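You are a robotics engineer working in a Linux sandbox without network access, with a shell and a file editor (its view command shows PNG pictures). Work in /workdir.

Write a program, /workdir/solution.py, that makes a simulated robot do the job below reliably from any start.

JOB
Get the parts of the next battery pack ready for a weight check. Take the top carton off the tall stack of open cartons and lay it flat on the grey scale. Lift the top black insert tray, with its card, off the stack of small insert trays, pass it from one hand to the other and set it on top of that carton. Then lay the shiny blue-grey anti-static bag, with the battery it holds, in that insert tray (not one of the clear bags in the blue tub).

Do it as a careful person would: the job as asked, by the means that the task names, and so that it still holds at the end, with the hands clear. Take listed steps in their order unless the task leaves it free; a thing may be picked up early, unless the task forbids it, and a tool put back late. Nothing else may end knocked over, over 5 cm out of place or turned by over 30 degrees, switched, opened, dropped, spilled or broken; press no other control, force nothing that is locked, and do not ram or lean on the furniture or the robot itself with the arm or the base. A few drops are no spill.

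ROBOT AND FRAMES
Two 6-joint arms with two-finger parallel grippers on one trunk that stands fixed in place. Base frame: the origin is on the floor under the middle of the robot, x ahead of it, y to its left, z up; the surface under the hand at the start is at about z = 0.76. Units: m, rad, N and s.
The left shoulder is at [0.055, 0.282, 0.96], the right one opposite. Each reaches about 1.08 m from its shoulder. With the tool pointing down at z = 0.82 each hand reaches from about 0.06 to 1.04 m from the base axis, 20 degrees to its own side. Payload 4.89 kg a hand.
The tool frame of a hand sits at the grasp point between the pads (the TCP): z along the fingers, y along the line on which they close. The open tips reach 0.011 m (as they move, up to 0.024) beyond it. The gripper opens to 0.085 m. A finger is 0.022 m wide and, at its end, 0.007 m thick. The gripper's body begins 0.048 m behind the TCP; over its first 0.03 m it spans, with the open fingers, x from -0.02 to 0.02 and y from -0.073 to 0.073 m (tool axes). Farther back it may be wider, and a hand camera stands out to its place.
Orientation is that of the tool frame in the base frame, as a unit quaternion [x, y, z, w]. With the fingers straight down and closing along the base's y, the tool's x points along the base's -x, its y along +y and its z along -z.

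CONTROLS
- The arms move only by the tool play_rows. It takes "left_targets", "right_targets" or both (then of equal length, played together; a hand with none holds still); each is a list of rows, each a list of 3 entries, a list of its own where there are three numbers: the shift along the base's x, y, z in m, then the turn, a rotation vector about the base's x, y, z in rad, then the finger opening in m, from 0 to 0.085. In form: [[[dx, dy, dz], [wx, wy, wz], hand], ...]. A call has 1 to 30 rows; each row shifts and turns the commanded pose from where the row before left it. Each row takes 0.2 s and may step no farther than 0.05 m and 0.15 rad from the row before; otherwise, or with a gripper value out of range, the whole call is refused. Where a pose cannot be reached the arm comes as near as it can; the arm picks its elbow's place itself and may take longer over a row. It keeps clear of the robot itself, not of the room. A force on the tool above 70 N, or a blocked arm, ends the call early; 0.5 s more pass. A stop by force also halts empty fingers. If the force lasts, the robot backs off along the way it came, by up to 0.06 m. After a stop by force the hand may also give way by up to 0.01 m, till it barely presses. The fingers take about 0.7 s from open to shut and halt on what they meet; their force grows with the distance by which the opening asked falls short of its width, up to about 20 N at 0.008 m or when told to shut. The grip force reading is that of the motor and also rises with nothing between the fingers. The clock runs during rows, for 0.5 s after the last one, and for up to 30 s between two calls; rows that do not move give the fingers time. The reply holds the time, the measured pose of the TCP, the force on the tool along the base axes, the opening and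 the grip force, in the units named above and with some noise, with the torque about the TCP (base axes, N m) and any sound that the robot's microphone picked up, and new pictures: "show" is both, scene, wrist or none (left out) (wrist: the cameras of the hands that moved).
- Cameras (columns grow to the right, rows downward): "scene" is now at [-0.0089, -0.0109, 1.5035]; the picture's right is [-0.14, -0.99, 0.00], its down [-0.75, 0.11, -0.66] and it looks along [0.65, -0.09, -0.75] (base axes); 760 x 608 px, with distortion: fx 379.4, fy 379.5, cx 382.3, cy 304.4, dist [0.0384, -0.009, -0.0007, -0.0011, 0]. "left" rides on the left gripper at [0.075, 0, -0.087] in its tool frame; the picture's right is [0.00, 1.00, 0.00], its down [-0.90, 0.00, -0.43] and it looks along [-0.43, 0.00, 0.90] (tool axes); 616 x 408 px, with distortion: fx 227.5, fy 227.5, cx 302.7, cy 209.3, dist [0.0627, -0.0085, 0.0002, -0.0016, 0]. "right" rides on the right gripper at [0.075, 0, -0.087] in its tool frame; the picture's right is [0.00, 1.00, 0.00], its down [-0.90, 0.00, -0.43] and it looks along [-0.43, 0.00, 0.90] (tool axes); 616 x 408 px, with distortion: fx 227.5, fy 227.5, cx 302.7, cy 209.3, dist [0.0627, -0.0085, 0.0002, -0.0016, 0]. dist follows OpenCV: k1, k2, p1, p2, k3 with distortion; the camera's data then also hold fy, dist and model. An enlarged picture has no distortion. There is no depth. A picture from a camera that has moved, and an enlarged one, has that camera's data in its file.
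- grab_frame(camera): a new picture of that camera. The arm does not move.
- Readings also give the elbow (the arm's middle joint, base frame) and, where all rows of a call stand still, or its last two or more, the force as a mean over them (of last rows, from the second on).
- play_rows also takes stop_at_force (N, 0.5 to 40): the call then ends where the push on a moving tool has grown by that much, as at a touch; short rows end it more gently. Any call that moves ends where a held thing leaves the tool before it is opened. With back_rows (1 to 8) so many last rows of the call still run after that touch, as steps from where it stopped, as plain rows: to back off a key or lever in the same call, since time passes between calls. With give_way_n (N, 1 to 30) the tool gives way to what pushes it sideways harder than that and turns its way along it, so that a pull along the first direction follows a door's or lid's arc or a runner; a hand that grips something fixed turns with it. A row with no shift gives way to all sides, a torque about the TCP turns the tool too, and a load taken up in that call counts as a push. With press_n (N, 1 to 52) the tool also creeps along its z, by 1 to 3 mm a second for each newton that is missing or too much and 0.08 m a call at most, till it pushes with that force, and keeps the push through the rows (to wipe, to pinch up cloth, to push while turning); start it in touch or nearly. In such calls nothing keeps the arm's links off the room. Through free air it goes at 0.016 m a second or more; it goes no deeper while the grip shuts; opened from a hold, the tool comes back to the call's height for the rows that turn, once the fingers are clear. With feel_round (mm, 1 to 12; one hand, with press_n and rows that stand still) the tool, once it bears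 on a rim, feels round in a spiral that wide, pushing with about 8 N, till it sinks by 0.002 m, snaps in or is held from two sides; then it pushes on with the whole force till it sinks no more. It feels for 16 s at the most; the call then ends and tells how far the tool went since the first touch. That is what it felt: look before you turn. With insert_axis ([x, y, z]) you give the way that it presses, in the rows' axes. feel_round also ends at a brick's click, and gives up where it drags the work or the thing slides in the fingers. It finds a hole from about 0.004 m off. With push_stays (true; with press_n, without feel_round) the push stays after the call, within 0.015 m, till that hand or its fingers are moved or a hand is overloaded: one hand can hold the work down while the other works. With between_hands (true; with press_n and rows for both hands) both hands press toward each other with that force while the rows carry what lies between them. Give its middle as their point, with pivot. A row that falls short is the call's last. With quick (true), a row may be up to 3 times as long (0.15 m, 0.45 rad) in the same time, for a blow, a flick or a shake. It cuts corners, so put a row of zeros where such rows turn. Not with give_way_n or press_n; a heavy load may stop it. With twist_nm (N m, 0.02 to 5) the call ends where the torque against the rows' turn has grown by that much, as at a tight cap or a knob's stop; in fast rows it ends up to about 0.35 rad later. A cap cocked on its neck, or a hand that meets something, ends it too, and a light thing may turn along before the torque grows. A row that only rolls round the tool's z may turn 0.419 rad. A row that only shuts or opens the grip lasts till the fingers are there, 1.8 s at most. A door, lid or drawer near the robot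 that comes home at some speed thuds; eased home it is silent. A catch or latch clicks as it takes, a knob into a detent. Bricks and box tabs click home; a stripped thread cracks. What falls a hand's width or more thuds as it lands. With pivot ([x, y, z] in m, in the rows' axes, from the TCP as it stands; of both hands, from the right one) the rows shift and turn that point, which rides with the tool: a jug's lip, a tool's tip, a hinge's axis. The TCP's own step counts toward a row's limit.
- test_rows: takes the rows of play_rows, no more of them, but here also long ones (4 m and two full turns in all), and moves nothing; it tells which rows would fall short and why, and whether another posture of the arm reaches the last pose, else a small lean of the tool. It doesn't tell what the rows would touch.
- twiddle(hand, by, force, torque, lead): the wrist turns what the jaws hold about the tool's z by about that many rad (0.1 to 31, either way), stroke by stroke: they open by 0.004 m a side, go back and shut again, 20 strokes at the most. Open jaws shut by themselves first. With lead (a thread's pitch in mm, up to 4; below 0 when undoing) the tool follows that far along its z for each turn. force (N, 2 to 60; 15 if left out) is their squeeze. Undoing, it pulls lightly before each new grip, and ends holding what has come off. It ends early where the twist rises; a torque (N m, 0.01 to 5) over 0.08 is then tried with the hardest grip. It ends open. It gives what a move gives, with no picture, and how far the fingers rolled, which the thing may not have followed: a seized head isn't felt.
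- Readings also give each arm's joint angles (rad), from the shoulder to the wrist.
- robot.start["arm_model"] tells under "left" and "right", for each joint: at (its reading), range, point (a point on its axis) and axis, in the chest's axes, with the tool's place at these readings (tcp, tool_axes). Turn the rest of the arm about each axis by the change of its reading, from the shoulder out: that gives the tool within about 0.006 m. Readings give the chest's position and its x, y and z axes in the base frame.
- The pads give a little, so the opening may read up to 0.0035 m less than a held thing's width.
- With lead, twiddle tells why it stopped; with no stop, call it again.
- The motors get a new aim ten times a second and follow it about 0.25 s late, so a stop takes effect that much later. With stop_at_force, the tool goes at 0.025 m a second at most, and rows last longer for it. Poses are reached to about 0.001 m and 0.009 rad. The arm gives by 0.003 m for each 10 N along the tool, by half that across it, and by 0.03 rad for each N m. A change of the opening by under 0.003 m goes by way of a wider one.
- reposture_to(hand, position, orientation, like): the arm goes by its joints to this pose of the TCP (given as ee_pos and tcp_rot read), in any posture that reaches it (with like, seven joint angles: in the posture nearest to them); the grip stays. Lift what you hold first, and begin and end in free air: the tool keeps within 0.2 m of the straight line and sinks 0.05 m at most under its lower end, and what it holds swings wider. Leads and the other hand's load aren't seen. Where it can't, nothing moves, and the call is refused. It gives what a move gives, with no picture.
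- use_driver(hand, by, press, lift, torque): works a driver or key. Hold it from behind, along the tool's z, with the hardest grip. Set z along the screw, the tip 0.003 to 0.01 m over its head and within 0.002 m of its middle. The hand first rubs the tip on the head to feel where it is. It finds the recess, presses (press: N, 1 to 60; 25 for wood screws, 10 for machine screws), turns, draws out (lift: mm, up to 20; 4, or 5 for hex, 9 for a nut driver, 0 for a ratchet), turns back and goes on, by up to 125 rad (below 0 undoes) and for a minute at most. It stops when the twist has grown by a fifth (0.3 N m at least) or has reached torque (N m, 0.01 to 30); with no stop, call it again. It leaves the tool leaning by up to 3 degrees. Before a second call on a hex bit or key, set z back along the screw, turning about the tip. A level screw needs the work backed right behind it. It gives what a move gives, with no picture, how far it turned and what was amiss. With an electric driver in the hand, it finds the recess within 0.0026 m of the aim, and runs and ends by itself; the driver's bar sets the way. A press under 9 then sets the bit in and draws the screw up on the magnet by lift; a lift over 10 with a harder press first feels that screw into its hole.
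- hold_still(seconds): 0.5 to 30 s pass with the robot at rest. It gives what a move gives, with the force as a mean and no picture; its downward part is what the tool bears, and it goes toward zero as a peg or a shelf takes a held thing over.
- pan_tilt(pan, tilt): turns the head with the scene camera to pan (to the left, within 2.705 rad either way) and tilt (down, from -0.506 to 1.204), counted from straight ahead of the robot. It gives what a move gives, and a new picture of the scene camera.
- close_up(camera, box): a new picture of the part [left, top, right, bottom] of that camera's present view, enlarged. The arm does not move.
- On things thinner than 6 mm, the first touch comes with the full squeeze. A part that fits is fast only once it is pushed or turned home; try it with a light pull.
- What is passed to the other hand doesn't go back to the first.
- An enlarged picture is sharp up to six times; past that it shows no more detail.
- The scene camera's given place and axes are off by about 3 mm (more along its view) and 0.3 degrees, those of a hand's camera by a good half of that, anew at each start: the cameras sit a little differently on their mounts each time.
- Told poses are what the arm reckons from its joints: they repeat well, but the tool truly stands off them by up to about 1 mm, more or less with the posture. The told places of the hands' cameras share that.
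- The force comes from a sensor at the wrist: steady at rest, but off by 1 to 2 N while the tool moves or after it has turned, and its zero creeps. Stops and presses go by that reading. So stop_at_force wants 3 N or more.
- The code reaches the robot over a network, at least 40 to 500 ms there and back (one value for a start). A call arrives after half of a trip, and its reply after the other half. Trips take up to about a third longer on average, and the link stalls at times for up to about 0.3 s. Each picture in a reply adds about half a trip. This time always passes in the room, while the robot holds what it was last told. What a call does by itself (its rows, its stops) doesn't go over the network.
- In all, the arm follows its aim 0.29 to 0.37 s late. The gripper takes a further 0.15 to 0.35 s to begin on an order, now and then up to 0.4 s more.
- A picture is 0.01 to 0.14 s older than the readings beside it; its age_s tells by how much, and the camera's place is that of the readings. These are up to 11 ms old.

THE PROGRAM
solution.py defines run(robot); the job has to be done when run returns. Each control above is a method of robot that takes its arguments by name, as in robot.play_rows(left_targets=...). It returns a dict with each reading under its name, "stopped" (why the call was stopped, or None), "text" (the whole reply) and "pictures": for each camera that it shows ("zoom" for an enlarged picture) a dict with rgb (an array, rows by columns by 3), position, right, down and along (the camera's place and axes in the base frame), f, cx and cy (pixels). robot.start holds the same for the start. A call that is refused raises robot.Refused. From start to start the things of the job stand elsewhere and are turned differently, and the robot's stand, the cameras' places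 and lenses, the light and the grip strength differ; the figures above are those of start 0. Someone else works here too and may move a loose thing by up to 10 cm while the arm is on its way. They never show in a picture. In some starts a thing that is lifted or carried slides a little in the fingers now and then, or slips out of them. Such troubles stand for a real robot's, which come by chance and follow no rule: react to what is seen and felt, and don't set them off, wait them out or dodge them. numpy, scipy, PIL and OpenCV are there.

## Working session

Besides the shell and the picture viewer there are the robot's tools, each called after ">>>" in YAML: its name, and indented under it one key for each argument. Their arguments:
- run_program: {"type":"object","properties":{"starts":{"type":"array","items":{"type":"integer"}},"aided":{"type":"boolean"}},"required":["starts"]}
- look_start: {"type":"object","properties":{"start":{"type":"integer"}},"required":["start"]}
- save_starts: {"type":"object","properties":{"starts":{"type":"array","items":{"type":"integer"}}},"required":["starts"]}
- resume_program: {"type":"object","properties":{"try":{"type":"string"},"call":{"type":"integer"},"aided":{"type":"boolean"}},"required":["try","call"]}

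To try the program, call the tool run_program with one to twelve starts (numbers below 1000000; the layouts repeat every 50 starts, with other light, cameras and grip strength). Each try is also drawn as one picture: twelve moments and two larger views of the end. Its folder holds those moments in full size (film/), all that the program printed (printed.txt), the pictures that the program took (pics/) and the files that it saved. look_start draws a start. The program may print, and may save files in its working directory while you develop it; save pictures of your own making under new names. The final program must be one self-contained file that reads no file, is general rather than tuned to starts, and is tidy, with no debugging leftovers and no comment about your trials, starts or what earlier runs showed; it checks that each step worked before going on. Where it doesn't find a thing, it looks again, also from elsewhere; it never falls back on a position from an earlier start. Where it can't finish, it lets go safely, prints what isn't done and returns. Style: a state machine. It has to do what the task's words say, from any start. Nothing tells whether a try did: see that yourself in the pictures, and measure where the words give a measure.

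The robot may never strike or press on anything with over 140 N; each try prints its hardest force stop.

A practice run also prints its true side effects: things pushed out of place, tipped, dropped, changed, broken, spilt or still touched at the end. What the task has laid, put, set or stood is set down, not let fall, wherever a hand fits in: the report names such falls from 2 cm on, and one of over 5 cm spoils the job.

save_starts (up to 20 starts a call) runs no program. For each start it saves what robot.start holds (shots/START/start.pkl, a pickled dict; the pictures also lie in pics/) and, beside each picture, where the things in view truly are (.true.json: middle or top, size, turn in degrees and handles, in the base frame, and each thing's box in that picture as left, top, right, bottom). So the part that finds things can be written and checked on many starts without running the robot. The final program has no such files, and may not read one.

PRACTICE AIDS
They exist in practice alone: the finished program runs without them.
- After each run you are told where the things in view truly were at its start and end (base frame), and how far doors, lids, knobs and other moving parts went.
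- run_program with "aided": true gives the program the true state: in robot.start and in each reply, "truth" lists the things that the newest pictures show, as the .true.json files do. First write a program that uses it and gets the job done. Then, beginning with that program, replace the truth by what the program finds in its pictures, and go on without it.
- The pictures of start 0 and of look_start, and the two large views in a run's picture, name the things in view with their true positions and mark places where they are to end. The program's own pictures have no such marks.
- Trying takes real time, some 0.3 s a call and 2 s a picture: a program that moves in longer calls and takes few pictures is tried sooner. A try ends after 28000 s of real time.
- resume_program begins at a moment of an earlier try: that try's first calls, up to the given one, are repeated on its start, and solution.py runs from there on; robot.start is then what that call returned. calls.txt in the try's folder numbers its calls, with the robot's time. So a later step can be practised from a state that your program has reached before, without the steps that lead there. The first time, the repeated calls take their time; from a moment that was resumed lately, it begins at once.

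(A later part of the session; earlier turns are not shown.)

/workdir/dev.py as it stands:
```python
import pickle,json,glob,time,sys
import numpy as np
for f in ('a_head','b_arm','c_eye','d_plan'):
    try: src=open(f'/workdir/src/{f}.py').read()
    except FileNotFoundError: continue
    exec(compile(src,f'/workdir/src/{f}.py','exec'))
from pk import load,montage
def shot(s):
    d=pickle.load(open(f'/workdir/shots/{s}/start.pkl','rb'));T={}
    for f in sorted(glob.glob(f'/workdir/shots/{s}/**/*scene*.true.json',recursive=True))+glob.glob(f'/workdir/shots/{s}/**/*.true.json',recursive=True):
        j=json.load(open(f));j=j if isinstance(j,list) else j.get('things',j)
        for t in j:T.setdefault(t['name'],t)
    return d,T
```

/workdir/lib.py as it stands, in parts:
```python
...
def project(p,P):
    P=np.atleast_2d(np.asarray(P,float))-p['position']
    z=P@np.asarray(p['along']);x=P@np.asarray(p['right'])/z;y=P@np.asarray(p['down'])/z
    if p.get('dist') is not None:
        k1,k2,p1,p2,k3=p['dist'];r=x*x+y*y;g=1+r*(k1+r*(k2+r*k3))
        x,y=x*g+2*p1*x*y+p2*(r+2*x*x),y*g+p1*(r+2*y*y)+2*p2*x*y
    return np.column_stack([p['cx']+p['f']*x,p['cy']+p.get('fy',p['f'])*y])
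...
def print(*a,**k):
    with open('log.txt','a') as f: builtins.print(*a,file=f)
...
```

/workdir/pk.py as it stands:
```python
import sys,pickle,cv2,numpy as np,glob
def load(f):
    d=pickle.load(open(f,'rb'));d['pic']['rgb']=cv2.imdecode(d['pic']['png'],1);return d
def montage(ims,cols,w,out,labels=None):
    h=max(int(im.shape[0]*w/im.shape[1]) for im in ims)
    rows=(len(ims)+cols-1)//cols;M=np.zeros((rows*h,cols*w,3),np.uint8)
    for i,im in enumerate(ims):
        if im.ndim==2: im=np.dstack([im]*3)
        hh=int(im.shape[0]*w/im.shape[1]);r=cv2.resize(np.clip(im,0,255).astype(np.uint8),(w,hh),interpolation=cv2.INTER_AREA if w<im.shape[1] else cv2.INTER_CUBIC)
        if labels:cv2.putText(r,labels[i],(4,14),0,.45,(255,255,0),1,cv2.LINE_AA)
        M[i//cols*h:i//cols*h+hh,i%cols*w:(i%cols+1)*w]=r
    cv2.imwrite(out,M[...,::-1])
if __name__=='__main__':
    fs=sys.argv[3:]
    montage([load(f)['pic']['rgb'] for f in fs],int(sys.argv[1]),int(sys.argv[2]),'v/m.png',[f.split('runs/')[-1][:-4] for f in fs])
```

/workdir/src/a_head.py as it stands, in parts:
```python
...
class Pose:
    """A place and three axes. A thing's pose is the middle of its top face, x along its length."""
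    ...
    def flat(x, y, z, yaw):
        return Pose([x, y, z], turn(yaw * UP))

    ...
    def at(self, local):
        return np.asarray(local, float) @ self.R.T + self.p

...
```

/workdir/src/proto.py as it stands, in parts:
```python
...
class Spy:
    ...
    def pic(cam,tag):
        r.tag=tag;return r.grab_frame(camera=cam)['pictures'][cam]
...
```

>>> run_program:
  starts: [20,29,9,12,13,14]
  aided: true

```text
start 20: the program ran to its end; ended at 206 s after 105 calls; force stops 0; side effects: none; picture: runs/019_start20/film.png
truly, at the start (base frame, m): battery carton middle [0.81, 0.302, 0.954], turned -90.0 degrees; check scale middle [0.636, -0.35, 0.769], turned 90.0 degrees; insert tray middle [0.927, -0.107, 0.807], turned -94.0 degrees; front filled anti-static bag middle [0.766, 0.031, 0.764]; insert top [0.927, -0.105, 0.803], turned -94.0 degrees; battery carton middle [0.84, 0.325, 0.934], turned -88.0 degrees; battery carton middle [0.835, 0.309, 0.913], turned -90.0 degrees; battery carton middle [0.838, 0.321, 0.893], turned -97.0 degrees
truly, at the end (base frame, m): battery carton middle [0.636, -0.351, 0.788], turned -130.0 degrees; check scale middle [0.636, -0.35, 0.769], turned 90.0 degrees; insert tray middle [0.636, -0.352, 0.805], turned -40.0 degrees; front filled anti-static bag middle [0.633, -0.347, 0.808]; insert top [0.634, -0.35, 0.801], turned -40.0 degrees
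truly, parts that move: tuck tongue turns from -20 (shut) to 90 (open) degrees: 75.4 at the start, 69.5 to 75.4 on the way, 69.5 at the end; check scale tare button slides from 0 (shut) to 2 (open) mm: -0 at the start, -0 to -0 on the way, -0 at the end; dust flap turns from 0 (shut) to 150 (open) degrees: 77.3 at the start, 77.3 to 77.3 on the way, 77.3 at the end; carton lid turns from 0 (shut) to 175 (open) degrees: 71 at the start, 71 to 71.1 on the way, 71.1 at the end; dust flap turns from 0 (shut) to 150 (open) degrees: 77.3 at the start, 77.3 to 77.3 on the way, 77.3 at the end; dust flap turns from 0 (shut) to 150 (open) degrees: 89.3 at the start, 89.3 to 89.3 on the way, 89.3 at the end

start 29: the program ran to its end; ended at 172 s after 102 calls; force stops 0; side effects: none; picture: runs/019_start29/film.png
truly, at the start (base frame, m): battery carton middle [0.76, 0.252, 0.954], turned -90.0 degrees; check scale middle [0.541, -0.329, 0.769], turned 5.0 degrees; insert tray middle [0.877, -0.157, 0.807], turned -94.0 degrees; front filled anti-static bag middle [0.716, -0.019, 0.764]; insert top [0.877, -0.155, 0.803], turned -94.0 degrees; check scale tare button middle [0.598, -0.386, 0.779], slid to -0.0 (shut 0.0, open 0.002); battery carton middle [0.79, 0.275, 0.934], turned -88.0 degrees
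truly, at the end (base frame, m): battery carton middle [0.546, -0.33, 0.788], turned -70.0 degrees; check scale middle [0.541, -0.329, 0.769], turned 5.0 degrees; insert tray middle [0.546, -0.329, 0.805], turned -160.0 degrees; front filled anti-static bag middle [0.544, -0.33, 0.807]; insert top [0.548, -0.329, 0.801], turned -160.0 degrees
truly, parts that move: check scale tare button slides from 0 (shut) to 2 (open) mm: -0 at the start, -0 to -0 on the way, -0 at the end; dust flap turns from 0 (shut) to 150 (open) degrees: 89.3 at the start, 89.3 to 89.3 on the way, 89.3 at the end; tuck tongue turns from -20 (shut) to 90 (open) degrees: 75.4 at the start, 75.4 to 75.4 on the way, 75.4 at the end; dust flap turns from 0 (shut) to 150 (open) degrees: 74.2 at the start, 74.2 to 74.2 on the way, 74.2 at the end; dust flap turns from 0 (shut) to 150 (open) degrees: 89.3 at the start, 89.3 to 89.3 on the way, 89.3 at the end; dust flap turns from 0 (shut) to 150 (open) degrees: 89.3 at the start, 89.3 to 89.3 on the way, 89.3 at the end; dust flap turns from 0 (shut) to 150 (open) degrees: 89.3 at the start, 89.3 to 89.3 on the way, 89.3 at the end; carton lid turns from 0 (shut) to 175 (open) degrees: 81.9 at the start, 81.9 to 82.5 on the way, 82.5 at the end

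start 9: the program ran to its end; ended at 186 s after 102 calls; force stops 0; side effects: none; picture: runs/019_start9/film.png
truly, at the start (base frame, m): battery carton middle [0.76, 0.202, 0.954], turned -90.0 degrees; check scale middle [0.445, -0.109, 0.769], turned 153.0 degrees; insert tray middle [0.877, -0.207, 0.807], turned -94.0 degrees; front filled anti-static bag middle [0.716, -0.069, 0.764]; insert top [0.877, -0.205, 0.803], turned -94.0 degrees; battery carton middle [0.79, 0.225, 0.934], turned -88.0 degrees; battery carton middle [0.785, 0.209, 0.913], turned -90.0 degrees; battery carton middle [0.788, 0.22, 0.893], turned -97.0 degrees; battery carton middle [0.792, 0.224, 0.872], turned -101.0 degrees; battery carton middle [0.787, 0.23, 0.852], turned -105.0 degrees; tuck tongue middle [0.884, 0.202, 0.95], turned to 75.4 degrees (shut -20.0, open 90.0)
truly, at the end (base frame, m): battery carton middle [0.448, -0.109, 0.788], turned -92.0 degrees; check scale middle [0.445, -0.109, 0.769], turned 153.0 degrees; insert tray middle [0.452, -0.113, 0.805], turned -2.0 degrees; front filled anti-static bag middle [0.448, -0.12, 0.809]; insert top [0.45, -0.113, 0.801], turned -2.0 degrees
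truly, parts that move: tuck tongue turns from -20 (shut) to 90 (open) degrees: 75.4 at the start, 75.4 to 75.5 on the way, 75.5 at the end; tuck tongue turns from -20 (shut) to 90 (open) degrees: 75.4 at the start, 75.4 to 75.4 on the way, 75.4 at the end; tuck tongue turns from -20 (shut) to 90 (open) degrees: 78.8 at the start, 78.8 to 78.8 on the way, 78.8 at the end; tuck tongue turns from -20 (shut) to 90 (open) degrees: 69.8 at the start, 69.8 to 69.8 on the way, 69.8 at the end; tuck tongue turns from -20 (shut) to 90 (open) degrees: 75.4 at the start, 75.4 to 75.4 on the way, 75.4 at the end; check scale tare button slides from 0 (shut) to 2 (open) mm: -0 at the start, -0 to -0 on the way, -0 at the end; dust flap turns from 0 (shut) to 150 (open) degrees: 89.3 at the start, 89.3 to 89.3 on the way, 89.3 at the end; dust flap turns from 0 (shut) to 150 (open) degrees: 77.3 at the start, 77.3 to 77.3 on the way, 77.3 at the end

start 12: the program ran to its end; ended at 141 s after 85 calls; force stops 0; side effects: none; picture: runs/019_start12/film.png
truly, at the start (base frame, m): battery carton middle [0.76, 0.302, 0.954], turned -90.0 degrees; check scale middle [0.328, -0.307, 0.769], turned -39.0 degrees; insert tray middle [0.877, -0.107, 0.807], turned -94.0 degrees; front filled anti-static bag middle [0.716, 0.031, 0.764]; insert top [0.877, -0.105, 0.803], turned -94.0 degrees; battery carton middle [0.79, 0.325, 0.934], turned -88.0 degrees; battery carton middle [0.785, 0.309, 0.913], turned -90.0 degrees; battery carton middle [0.788, 0.32, 0.893], turned -97.0 degrees; battery carton middle [0.792, 0.324, 0.872], turned -101.0 degrees; battery carton middle [0.788, 0.33, 0.852], turned -105.0 degrees; tuck tongue middle [0.884, 0.302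, 0.95], turned to 75.4 degrees (shut -20.0, open 90.0); battery carton middle [0.814, 0.337, 0.831], turned -106.0 degrees
truly, at the end (base frame, m): insert tray middle [0.783, -0.099, 0.792], turned -107.0 degrees; front filled anti-static bag middle [0.716, 0.031, 0.764]; insert top [0.786, -0.097, 0.788], turned -107.0 degrees; warranty card middle [0.776, -0.092, 0.784], its own corners [[0.815, -0.067, 0.798], [0.757, -0.048, 0.777], [0.737, -0.117, 0.771], [0.794, -0.136, 0.792]], 100% lying open; adhesive strip middle [0.786, -0.046, 0.786], its own corners [[0.765, -0.023, 0.778], [0.756, -0.052, 0.776], [0.807, -0.068, 0.794], [0.815, -0.04, 0.797]], 100% lying open; insert tray middle [0.876, -0.108, 0.794], turned -95.0 degrees; adhesive strip middle [0.869, -0.055, 0.789], its own corners [[0.84, -0.042, 0.789], [0.842, -0.072, 0.789], [0.898, -0.068, 0.789], [0.896, -0.038, 0.789]], 100% lying open; warranty card middle [0.883, -0.102, 0.789], its own corners [[0.915, -0.065, 0.79], [0.851, -0.066, 0.79], [0.852, -0.138, 0.789], [0.916, -0.137, 0.789]], 100% lying open; adhesive strip middle [0.87, -0.162, 0.789], its own corners [[0.844, -0.145, 0.789], [0.841, -0.174, 0.789], [0.896, -0.18, 0.789], [0.9, -0.15, 0.789]], 100% lying open; insert tray middle [0.753, -0.115, 0.767], turned -98.0 degrees; insert tray middle [0.874, -0.108, 0.78], turned -94.0 degrees; warranty card middle [0.756, -0.108, 0.763], its own corners [[0.783, -0.068, 0.763], [0.72, -0.076, 0.763], [0.73, -0.148, 0.763], [0.793, -0.139, 0.763]], 100% lying open; adhesive strip middle [0.741, -0.142, 0.762], its own corners [[0.714, -0.126, 0.762], [0.712, -0.156, 0.762], [0.768, -0.158, 0.762], [0.769, -0.128, 0.762]], 100% lying open; insert tray middle [0.873, -0.11, 0.767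], turned -95.0 degrees; black blister tray middle [0.926, -0.435, 0.989], turned -118.0 degrees; black blister tray middle [0.926, -0.438, 0.998], turned -118.0 degrees
truly, parts that move: tuck tongue turns from -20 (shut) to 90 (open) degrees: 75.4 at the start, 75.4 to 75.4 on the way, 75.4 at the end; check scale tare button slides from 0 (shut) to 2 (open) mm: -0 at the start, -0 to -0 on the way, -0 at the end; dust flap turns from 0 (shut) to 150 (open) degrees: 74.2 at the start, 74.2 to 74.2 on the way, 74.2 at the end; dust flap turns from 0 (shut) to 150 (open) degrees: 90.6 at the start, 90.6 to 90.6 on the way, 90.6 at the end; dust flap turns from 0 (shut) to 150 (open) degrees: 74.2 at the start, 74.2 to 74.2 on the way, 74.2 at the end; dust flap turns from 0 (shut) to 150 (open) degrees: 89.3 at the start, 89.3 to 89.3 on the way, 89.3 at the end; dust flap turns from 0 (shut) to 150 (open) degrees: 77.3 at the start, 77.3 to 77.3 on the way, 77.3 at the end; dust flap turns from 0 (shut) to 150 (open) degrees: 89.3 at the start, 89.3 to 89.3 on the way, 89.3 at the end

start 13: the program ran to its end; ended at 174 s after 102 calls; force stops 0; side effects: none; picture: runs/019_start13/film.png
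truly, at the start (base frame, m): battery carton middle [0.76, 0.302, 0.954], turned -90.0 degrees; check scale middle [0.58, -0.235, 0.769], turned 176.0 degrees; insert tray middle [0.877, -0.107, 0.807], turned -94.0 degrees; front filled anti-static bag middle [0.716, 0.031, 0.764]; insert top [0.877, -0.105, 0.803], turned -94.0 degrees; battery carton middle [0.79, 0.325, 0.934], turned -88.0 degrees; battery carton middle [0.785, 0.309, 0.913], turned -90.0 degrees; battery carton middle [0.788, 0.32, 0.893], turned -97.0 degrees; battery carton middle [0.792, 0.324, 0.872], turned -101.0 degrees; tuck tongue middle [0.884, 0.302, 0.95], turned to 75.4 degrees (shut -20.0, open 90.0); battery carton middle [0.788, 0.33, 0.852], turned -105.0 degrees; tuck tongue middle [0.914, 0.329, 0.928], turned to 78.8 degrees (shut -20.0, open 90.0); battery carton middle [0.814, 0.337, 0.831], turned -106.0 degrees; dust flap middle [0.879, 0.252, 0.853], turned to 79.0 degrees (shut 0.0, open 150.0); battery carton middle [0.811, 0.339, 0.811], turned -105.0 degrees; battery carton middle [0.8, 0.334, 0.791], turned -104.0 degrees
truly, at the end (base frame, m): battery carton middle [0.584, -0.236, 0.788], turned -78.0 degrees; check scale middle [0.58, -0.235, 0.769], turned 176.0 degrees; insert tray middle [0.585, -0.235, 0.805], turned -168.0 degrees; front filled anti-static bag middle [0.585, -0.237, 0.807]; insert top [0.587, -0.235, 0.801], turned -168.0 degrees
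truly, parts that move: tuck tongue turns from -20 (shut) to 90 (open) degrees: 75.4 at the start, 75.4 to 75.4 on the way, 75.4 at the end; tuck tongue turns from -20 (shut) to 90 (open) degrees: 78.8 at the start, 78.8 to 78.8 on the way, 78.8 at the end; dust flap turns from 0 (shut) to 150 (open) degrees: 79 at the start, 79 to 89.3 on the way, 89.3 at the end; check scale tare button slides from 0 (shut) to 2 (open) mm: -0 at the start, -0 to -0 on the way, -0 at the end; tuck tongue turns from -20 (shut) to 90 (open) degrees: 75.4 at the start, 75.4 to 75.4 on the way, 75.4 at the end; dust flap turns from 0 (shut) to 150 (open) degrees: 89.3 at the start, 89.3 to 89.3 on the way, 89.3 at the end; carton lid turns from 0 (shut) to 175 (open) degrees: 81.9 at the start, 79.8 to 81.9 on the way, 80.1 at the end; dust flap turns from 0 (shut) to 150 (open) degrees: 77.3 at the start, 77.3 to 77.3 on the way, 77.3 at the end

start 14: the program ran to its end; ended at 172 s after 107 calls; force stops 0; side effects: none; picture: runs/019_start14/film.png
truly, at the start (base frame, m): battery carton middle [0.81, 0.252, 0.954], turned -90.0 degrees; check scale middle [0.571, -0.236, 0.769], turned 49.0 degrees; insert tray middle [0.927, -0.157, 0.807], turned -94.0 degrees; front filled anti-static bag middle [0.766, -0.019, 0.764]; insert top [0.927, -0.155, 0.803], turned -94.0 degrees; battery carton middle [0.84, 0.275, 0.934], turned -88.0 degrees; battery carton middle [0.835, 0.259, 0.913], turned -90.0 degrees; battery carton middle [0.838, 0.27, 0.893], turned -97.0 degrees; battery carton middle [0.842, 0.274, 0.872], turned -101.0 degrees; battery carton middle [0.837, 0.28, 0.852], turned -105.0 degrees; tuck tongue middle [0.934, 0.252, 0.95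], turned to 75.4 degrees (shut -20.0, open 90.0); check scale tare button middle [0.652, -0.238, 0.779], slid to -0.0 (shut 0.0, open 0.002); battery carton middle [0.864, 0.287, 0.831], turned -106.0 degrees; battery carton middle [0.861, 0.289, 0.811], turned -105.0 degrees; battery carton middle [0.85, 0.284, 0.791], turned -104.0 degrees; tuck tongue middle [0.964, 0.279, 0.928], turned to 78.8 degrees (shut -20.0, open 90.0)
truly, at the end (base frame, m): battery carton middle [0.552, -0.239, 0.788], turned -138.0 degrees; check scale middle [0.571, -0.236, 0.769], turned 49.0 degrees; insert tray middle [0.552, -0.239, 0.805], turned -48.0 degrees; front filled anti-static bag middle [0.549, -0.238, 0.807]; insert top [0.551, -0.238, 0.801], turned -48.0 degrees
truly, parts that move: tuck tongue turns from -20 (shut) to 90 (open) degrees: 75.4 at the start, 75.4 to 75.4 on the way, 75.4 at the end; check scale tare button slides from 0 (shut) to 2 (open) mm: -0 at the start, -0 to -0 on the way, -0 at the end; tuck tongue turns from -20 (shut) to 90 (open) degrees: 78.8 at the start, 78.8 to 78.8 on the way, 78.8 at the end; tuck tongue turns from -20 (shut) to 90 (open) degrees: 75.4 at the start, 75.4 to 75.4 on the way, 75.4 at the end; tuck tongue turns from -20 (shut) to 90 (open) degrees: 69.8 at the start, 69.8 to 69.8 on the way, 69.8 at the end; tuck tongue turns from -20 (shut) to 90 (open) degrees: 75.4 at the start, 75.4 to 75.4 on the way, 75.4 at the end; dust flap turns from 0 (shut) to 150 (open) degrees: 95 at the start, 77.3 to 95 on the way, 77.3 at the end; carton lid turns from 0 (shut) to 175 (open) degrees: 81.9 at the start, 81.9 to 82 on the way, 82 at the end
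```

```bash
cd /workdir; grep -E "RESULT|SETBACK|^seat" runs/019_start*/log.txt; sed -n '/== tray/,$p' runs/019_start12/log.txt | head -24; python3 pk.py 5 380 runs/019_start*/*baglaid* runs/019_start*/*done* runs/019_start*/*bagheld_r* runs/019_start*/*baghover_r* runs/019_start*/*baghover_z*
```

```text
runs/019_start12/log.txt:seat 0 -32.0 49.0 [ 0.33  -0.304  0.798] [-0.     0.004  0.02 ] [[0.24, 0.02, 0.9], [0.36, 0.09, 1.0]]
runs/019_start12/log.txt:seat 0 -32.0 49.0 [ 0.33  -0.304  0.798] [-0.     0.004  0.02 ] [[0.24, 0.02, 0.9], [0.36, 0.09, 1.0]]
runs/019_start12/log.txt:SETBACK stopped in row 9 (right hand): the held thing left the tool; the commanded pose is now the measured one
runs/019_start12/log.txt:SETBACK the hand fell short of its pose
runs/019_start12/log.txt:SETBACK the hand fell short of its pose
runs/019_start13/log.txt:seat 0 12.0 29.0 [ 0.58  -0.235  0.798] [ 0.   -0.    0.02] [[0.25, -0.14, 0.9], [0.38, -0.1, 1.0]]
runs/019_start13/log.txt:seat 0 12.0 29.0 [ 0.58  -0.235  0.798] [ 0.   -0.    0.02] [[0.25, -0.14, 0.9], [0.38, -0.1, 1.0]]
runs/019_start13/log.txt:RESULT bag in tray [ -0.   2. -48.] -4.0 [0.585, -0.237, 0.807] 0.821 [[-59.0, 43.0, -7.0], [-64.0, -32.0, -9.0], [58.0, -31.0, -4.0], [64.0, 26.0, -10.0]]
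runs/019_start14/log.txt:seat 5 -48.0 29.0 [ 0.551 -0.235  0.798] [-0.012  0.016  0.02 ] [[0.47, 0.09, 0.91], [0.56, 0.2, 1.0]]
runs/019_start14/log.txt:seat 0 -48.0 29.0 [ 0.551 -0.235  0.798] [-0.012  0.016  0.02 ] [[0.47, 0.09, 0.91], [0.56, 0.2, 1.0]]
runs/019_start14/log.txt:RESULT bag in tray [ -2.  -2. -48.] -3.0 [0.549, -0.238, 0.807] 0.82 [[61.0, 32.0, -11.0], [-62.0, 29.0, -5.0], [-64.0, -27.0, -9.0], [57.0, -43.0, -9.0]]
runs/019_start20/log.txt:seat 0 -40.0 40.0 [ 0.636 -0.35   0.798] [ 0.   -0.    0.02] [[0.56, -0.02, 0.9], [0.66, 0.08, 1.0]]
runs/019_start20/log.txt:seat 0 -40.0 40.0 [ 0.636 -0.35   0.798] [ 0.   -0.    0.02] [[0.56, -0.02, 0.9], [0.66, 0.08, 1.0]]
runs/019_start20/log.txt:RESULT bag in tray [ -4.   2. -48.] 1.0 [0.633, -0.347, 0.808] 0.824 [[57.0, 41.0, -10.0], [-67.0, 26.0, -4.0], [-65.0, -24.0, -6.0], [57.0, -35.0, -9.0]]
runs/019_start29/log.txt:seat 0 20.0 54.0 [ 0.541 -0.329  0.798] [0.   0.   0.02] [[0.24, -0.18, 0.9], [0.37, -0.14, 1.0]]
runs/019_start29/log.txt:seat 0 20.0 54.0 [ 0.541 -0.329  0.798] [0.   0.   0.02] [[0.24, -0.18, 0.9], [0.37, -0.14, 1.0]]
runs/019_start29/log.txt:RESULT bag in tray [  1.   1. -48.] -2.0 [0.544, -0.33, 0.807] 0.821 [[-57.0, 41.0, -9.0], [-62.0, -35.0, -10.0], [62.0, -30.0, -5.0], [62.0, 26.0, -2.0]]
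runs/019_start9/log.txt:seat 0 -4.0 60.0 [ 0.445 -0.109  0.798] [-0.   -0.    0.02] [[0.25, 0.16, 0.9], [0.35, 0.26, 0.99]]
runs/019_start9/log.txt:seat 0 -4.0 60.0 [ 0.445 -0.109  0.798] [-0.   -0.    0.02] [[0.25, 0.16, 0.9], [0.35, 0.26, 0.99]]
runs/019_start9/log.txt:RESULT bag in tray [ -3.  -6. -48.] 1.0 [0.448, -0.12, 0.809] 0.828 [[57.0, 33.0, -8.0], [-63.0, 21.0, -6.0], [-64.0, -34.0, -7.0], [59.0, -43.0, -8.0]]
== tray
37 60.1 r [0.8774, -0.0827, 0.9314] F [-2.0, 1.0, 0.3] w 0.0851 0.1 
39 62.0 r [0.828, -0.164, 0.87] F [-2.6, 2.7, 0.1] w 0.0241 0.0 
40 63.8 r [0.8272, -0.1636, 0.8355] F [-2.4, 1.6, -0.1] w 0.0241 0.1 
41 67.5 r [0.8274, -0.1635, 0.8262] F [0.9, 0.1, 1.6] w 0.0244 0.3 STOP stopped in row 16 (right hand): the force on the tool changed by as much as was asked; the commanded pose now lies on the row's line, as far along as the tool got
touch 0.802120048109437
43 69.6 r [0.8274, -0.1635, 0.8273] F [0.4, -0.1, 0.5] w 0.0241 0.0 
44 71.4 r [0.8274, -0.1635, 0.8274] F [0.1, -0.2, 0.3] w 0.0048 24.4 
       tray [0.878, -0.107, 0.807] -94.0 0
46 73.3 r [0.8275, -0.1636, 0.8437] F [0.6, -0.3, -0.7] w 0.0048 24.6 
       tray [0.878, -0.107, 0.823] -94.0 0
47 75.6 r [0.6965, -0.1302, 0.8426] F [0.5, -0.3, 0.3] w 0.0 20.6 STOP stopped in row 9 (right hand): the held thing left the tool; the commanded pose is now the measured one
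       tray [0.845, -0.099, 0.807] -96.0 0
SETBACK stopped in row 9 (right hand): the held thing left the tool; the commanded pose is now the measured one
== tray
50 80.0 r [0.8474, -0.0737, 0.9275] F [0.7, -0.6, 0.0] w 0.0851 0.1 
52 82.0 r [0.793, -0.1543, 0.8692] F [0.6, 0.1, 0.2] w 0.0244 0.1 
53 83.7 r [0.7932, -0.1542, 0.835] F [0.3, 0.5, 0.1] w 0.0244 0.0 
54 88.5 r [0.7933, -0.1541, 0.8193] F [0.1, -0.4, 1.1] w 0.0244 0.5 
       tray [0.821, -0.097, 0.804] -95.0 30
touch None
55 89.5 r [0.7933, -0.1544, 0.8202] F [0.2, -0.2, -0.4] w 0.0244 0.0 
       tray [0.812, -0.097, 0.799] -100.0 27
56 91.2 r [0.7933, -0.1544, 0.8203] F [0.4, -0.3, -0.1] w 0.0 19.3 
```

View /workdir/v/m.png

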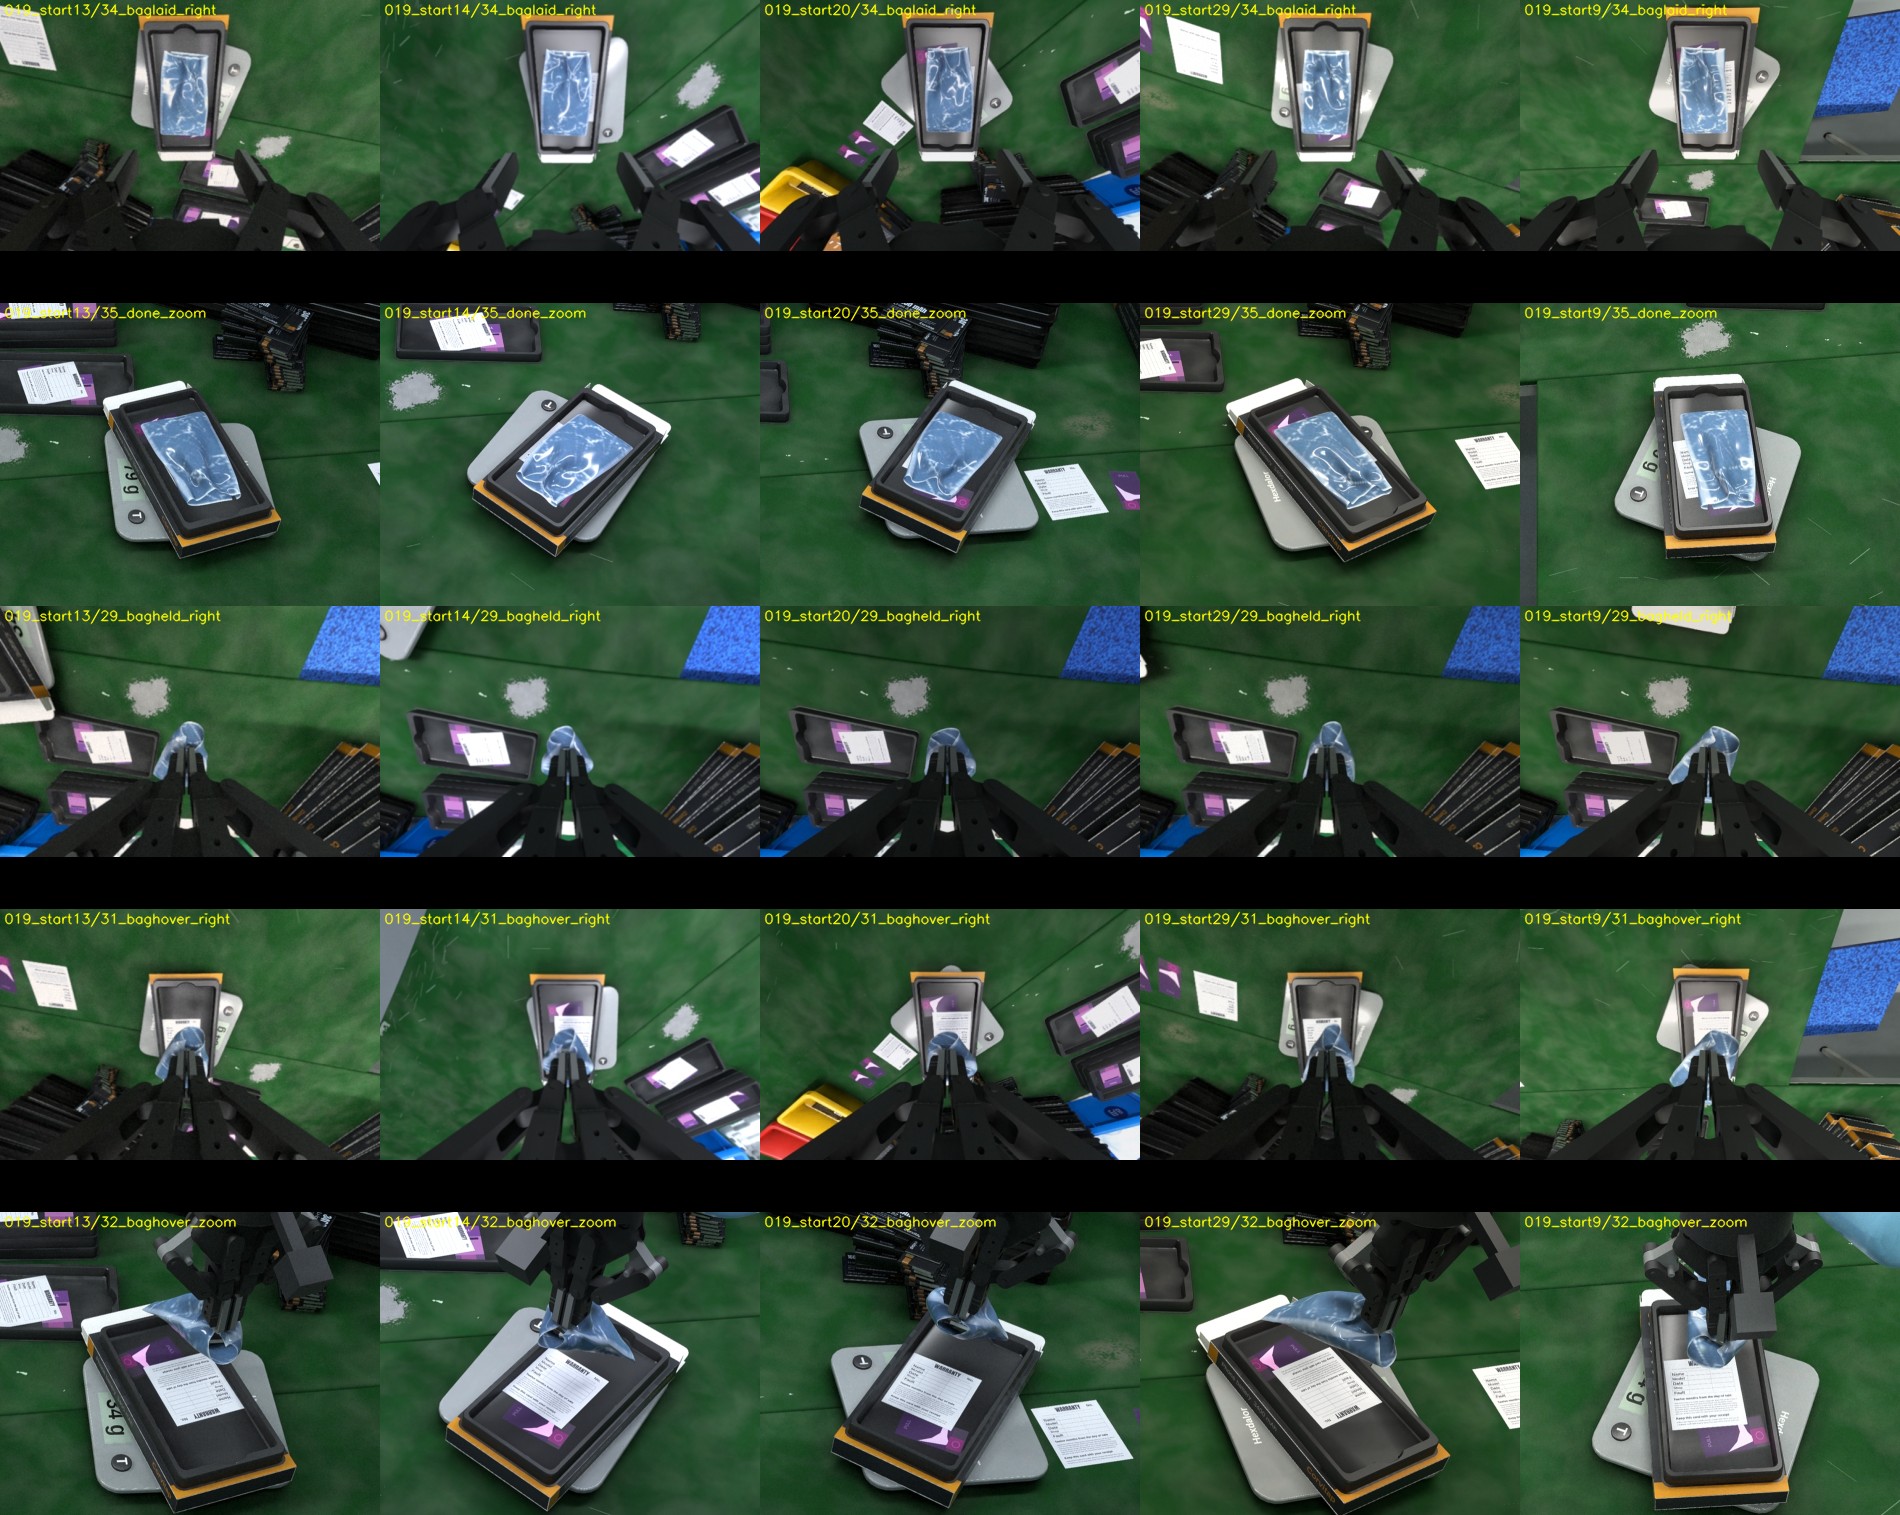

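```bash
cd /workdir; cat > data.py <<'E'
from dev import *
import lib
NAMES={'battery carton':'carton','check scale':'scale','insert tray':'tray','front filled anti-static bag':'bag'}
def tpose(k,t):
    if k=='bag':
        c=np.array(t['corners']);e=max([c[0]-c[3]+c[1]-c[2],c[0]-c[1]+c[3]-c[2]],key=np.linalg.norm);e=e*np.sign(e[0])
        return Pose.flat(*c.mean(0)[:2],t['centre'][2],np.arctan2(e[1],e[0]))
    return Pose.flat(*t['centre'][:2],t['centre'][2]+t['size'][2]/2,np.radians(t['yaw']+(90 if k=='carton' else 0)))
def truth(d):
    T={}
    for t in d['truth'] or []:
        k=NAMES.get(t['name'])
        if k and k not in T:T[k]=tpose(k,t);T[k].t=t
    return T
def files(tag,runs=('012','013','015','019')):
    return sorted(f for r in runs for f in glob.glob(f'/workdir/runs/{r}_*/*_{tag}.pkl'))
def name(f):return f.split('runs/')[1][:-4].replace('start','s')
def plan(pic,P,hx,hy,res):
    xs,ys=np.meshgrid(np.arange(-hx,hx+1e-9,res),np.arange(hy,-hy-1e-9,-res))
    uv=lib.project(pic,P.at(np.column_stack([xs.ravel(),ys.ravel(),0*xs.ravel()]))).astype(np.float32).reshape(*xs.shape,2)
    return cv2.remap(pic['rgb'],uv[...,0],uv[...,1],cv2.INTER_CUBIC)
E
python3 - <<'E'
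from data import *
ims=[];L=[]
for tag in('traylook_right','traypass_left','traylaid_right'):
    fs=files(tag)[1::4][:6]
    for f in fs:
        d=load(f);T=truth(d);ims.append(255*(plan(d['pic'],T['tray'],.11,.065,.0004)/255)**.6);L.append(name(f))
montage(ims,3,550,'v/m.png',L)
print(T['tray'].t)
print({k:v for k,v in d['pic'].items() if k not in('rgb','png')})
E
```

```text
{'name': 'insert tray', 'centre': [0.552, -0.239, 0.805], 'size': [0.187, 0.1, 0.014], 'yaw': -48.0, 'tilt': 0, 'foot_top_z': [0.798, 0.812]}
{'position': array([ 0.5185, -0.2028,  1.0123]), 'right': array([0.7398, 0.6728, 0.0031]), 'down': array([ 0.6067, -0.6692,  0.429 ]), 'along': array([ 0.2906, -0.3155, -0.9034]), 'f': 227.5, 'cx': 302.7, 'cy': 209.3, 'fy': 227.5, 'dist': array([ 0.0627, -0.0085,  0.0002, -0.0016,  0.    ]), 'model': 'radial', 'age_s': 0.023}
```

View /workdir/v/m.png

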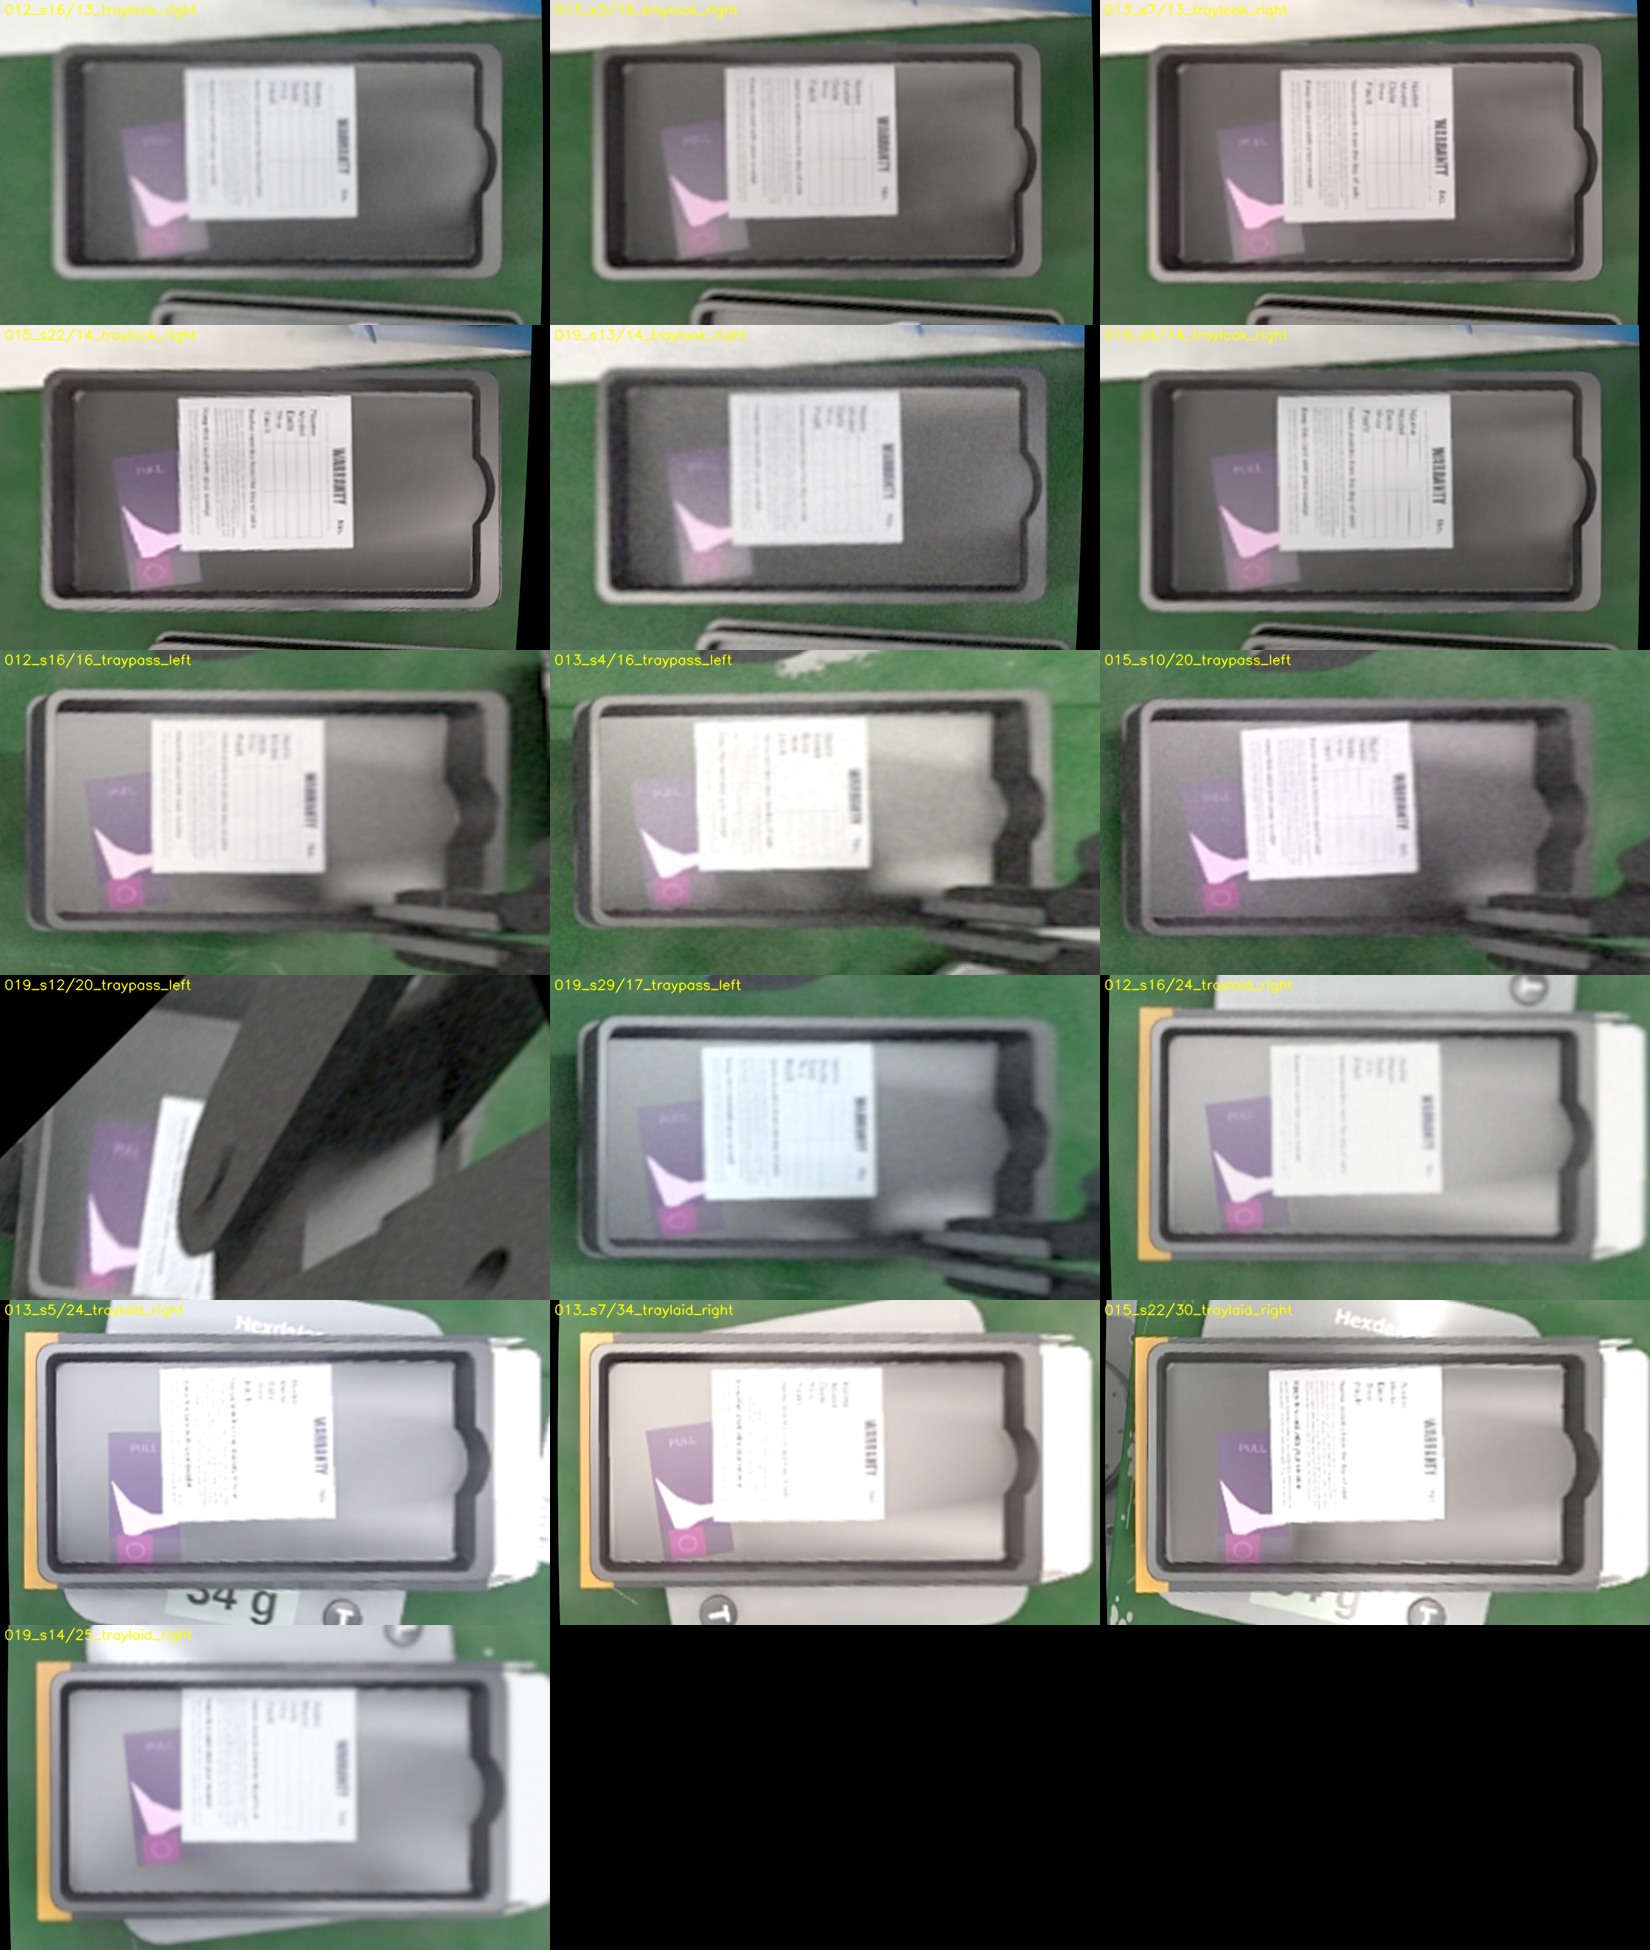

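```bash
cd /workdir; python3 - <<'E'
from data import *
ims=[];L=[]
for tag,k,sl in(('cartononscale_zoom','carton',slice(3,None,6)),('carton_zoom','carton',slice(1,None,7)),('cartonlook_left','carton',slice(2,None,7)),('scale_zoom','scale',slice(0,None,7)),('baglook_right','bag',slice(0,None,8))):
    for f in files(tag)[sl][:3]:
        d=load(f);T=truth(d);im=255*(plan(d['pic'],T[k],.14,.09,.0005)/255)**.8
        h,w=im.shape[:2]
        for x in range(0,w,20):im[:4 if x%100!=80 else 9,x]=(255,0,0)
        for y in range(0,h,20):im[y,:4 if y%100!=80 else 9]=(255,0,0)
        ims.append(im);L.append(name(f))
montage(ims,3,561,'v/m.png',L)
E
```

```text
(no output)
```

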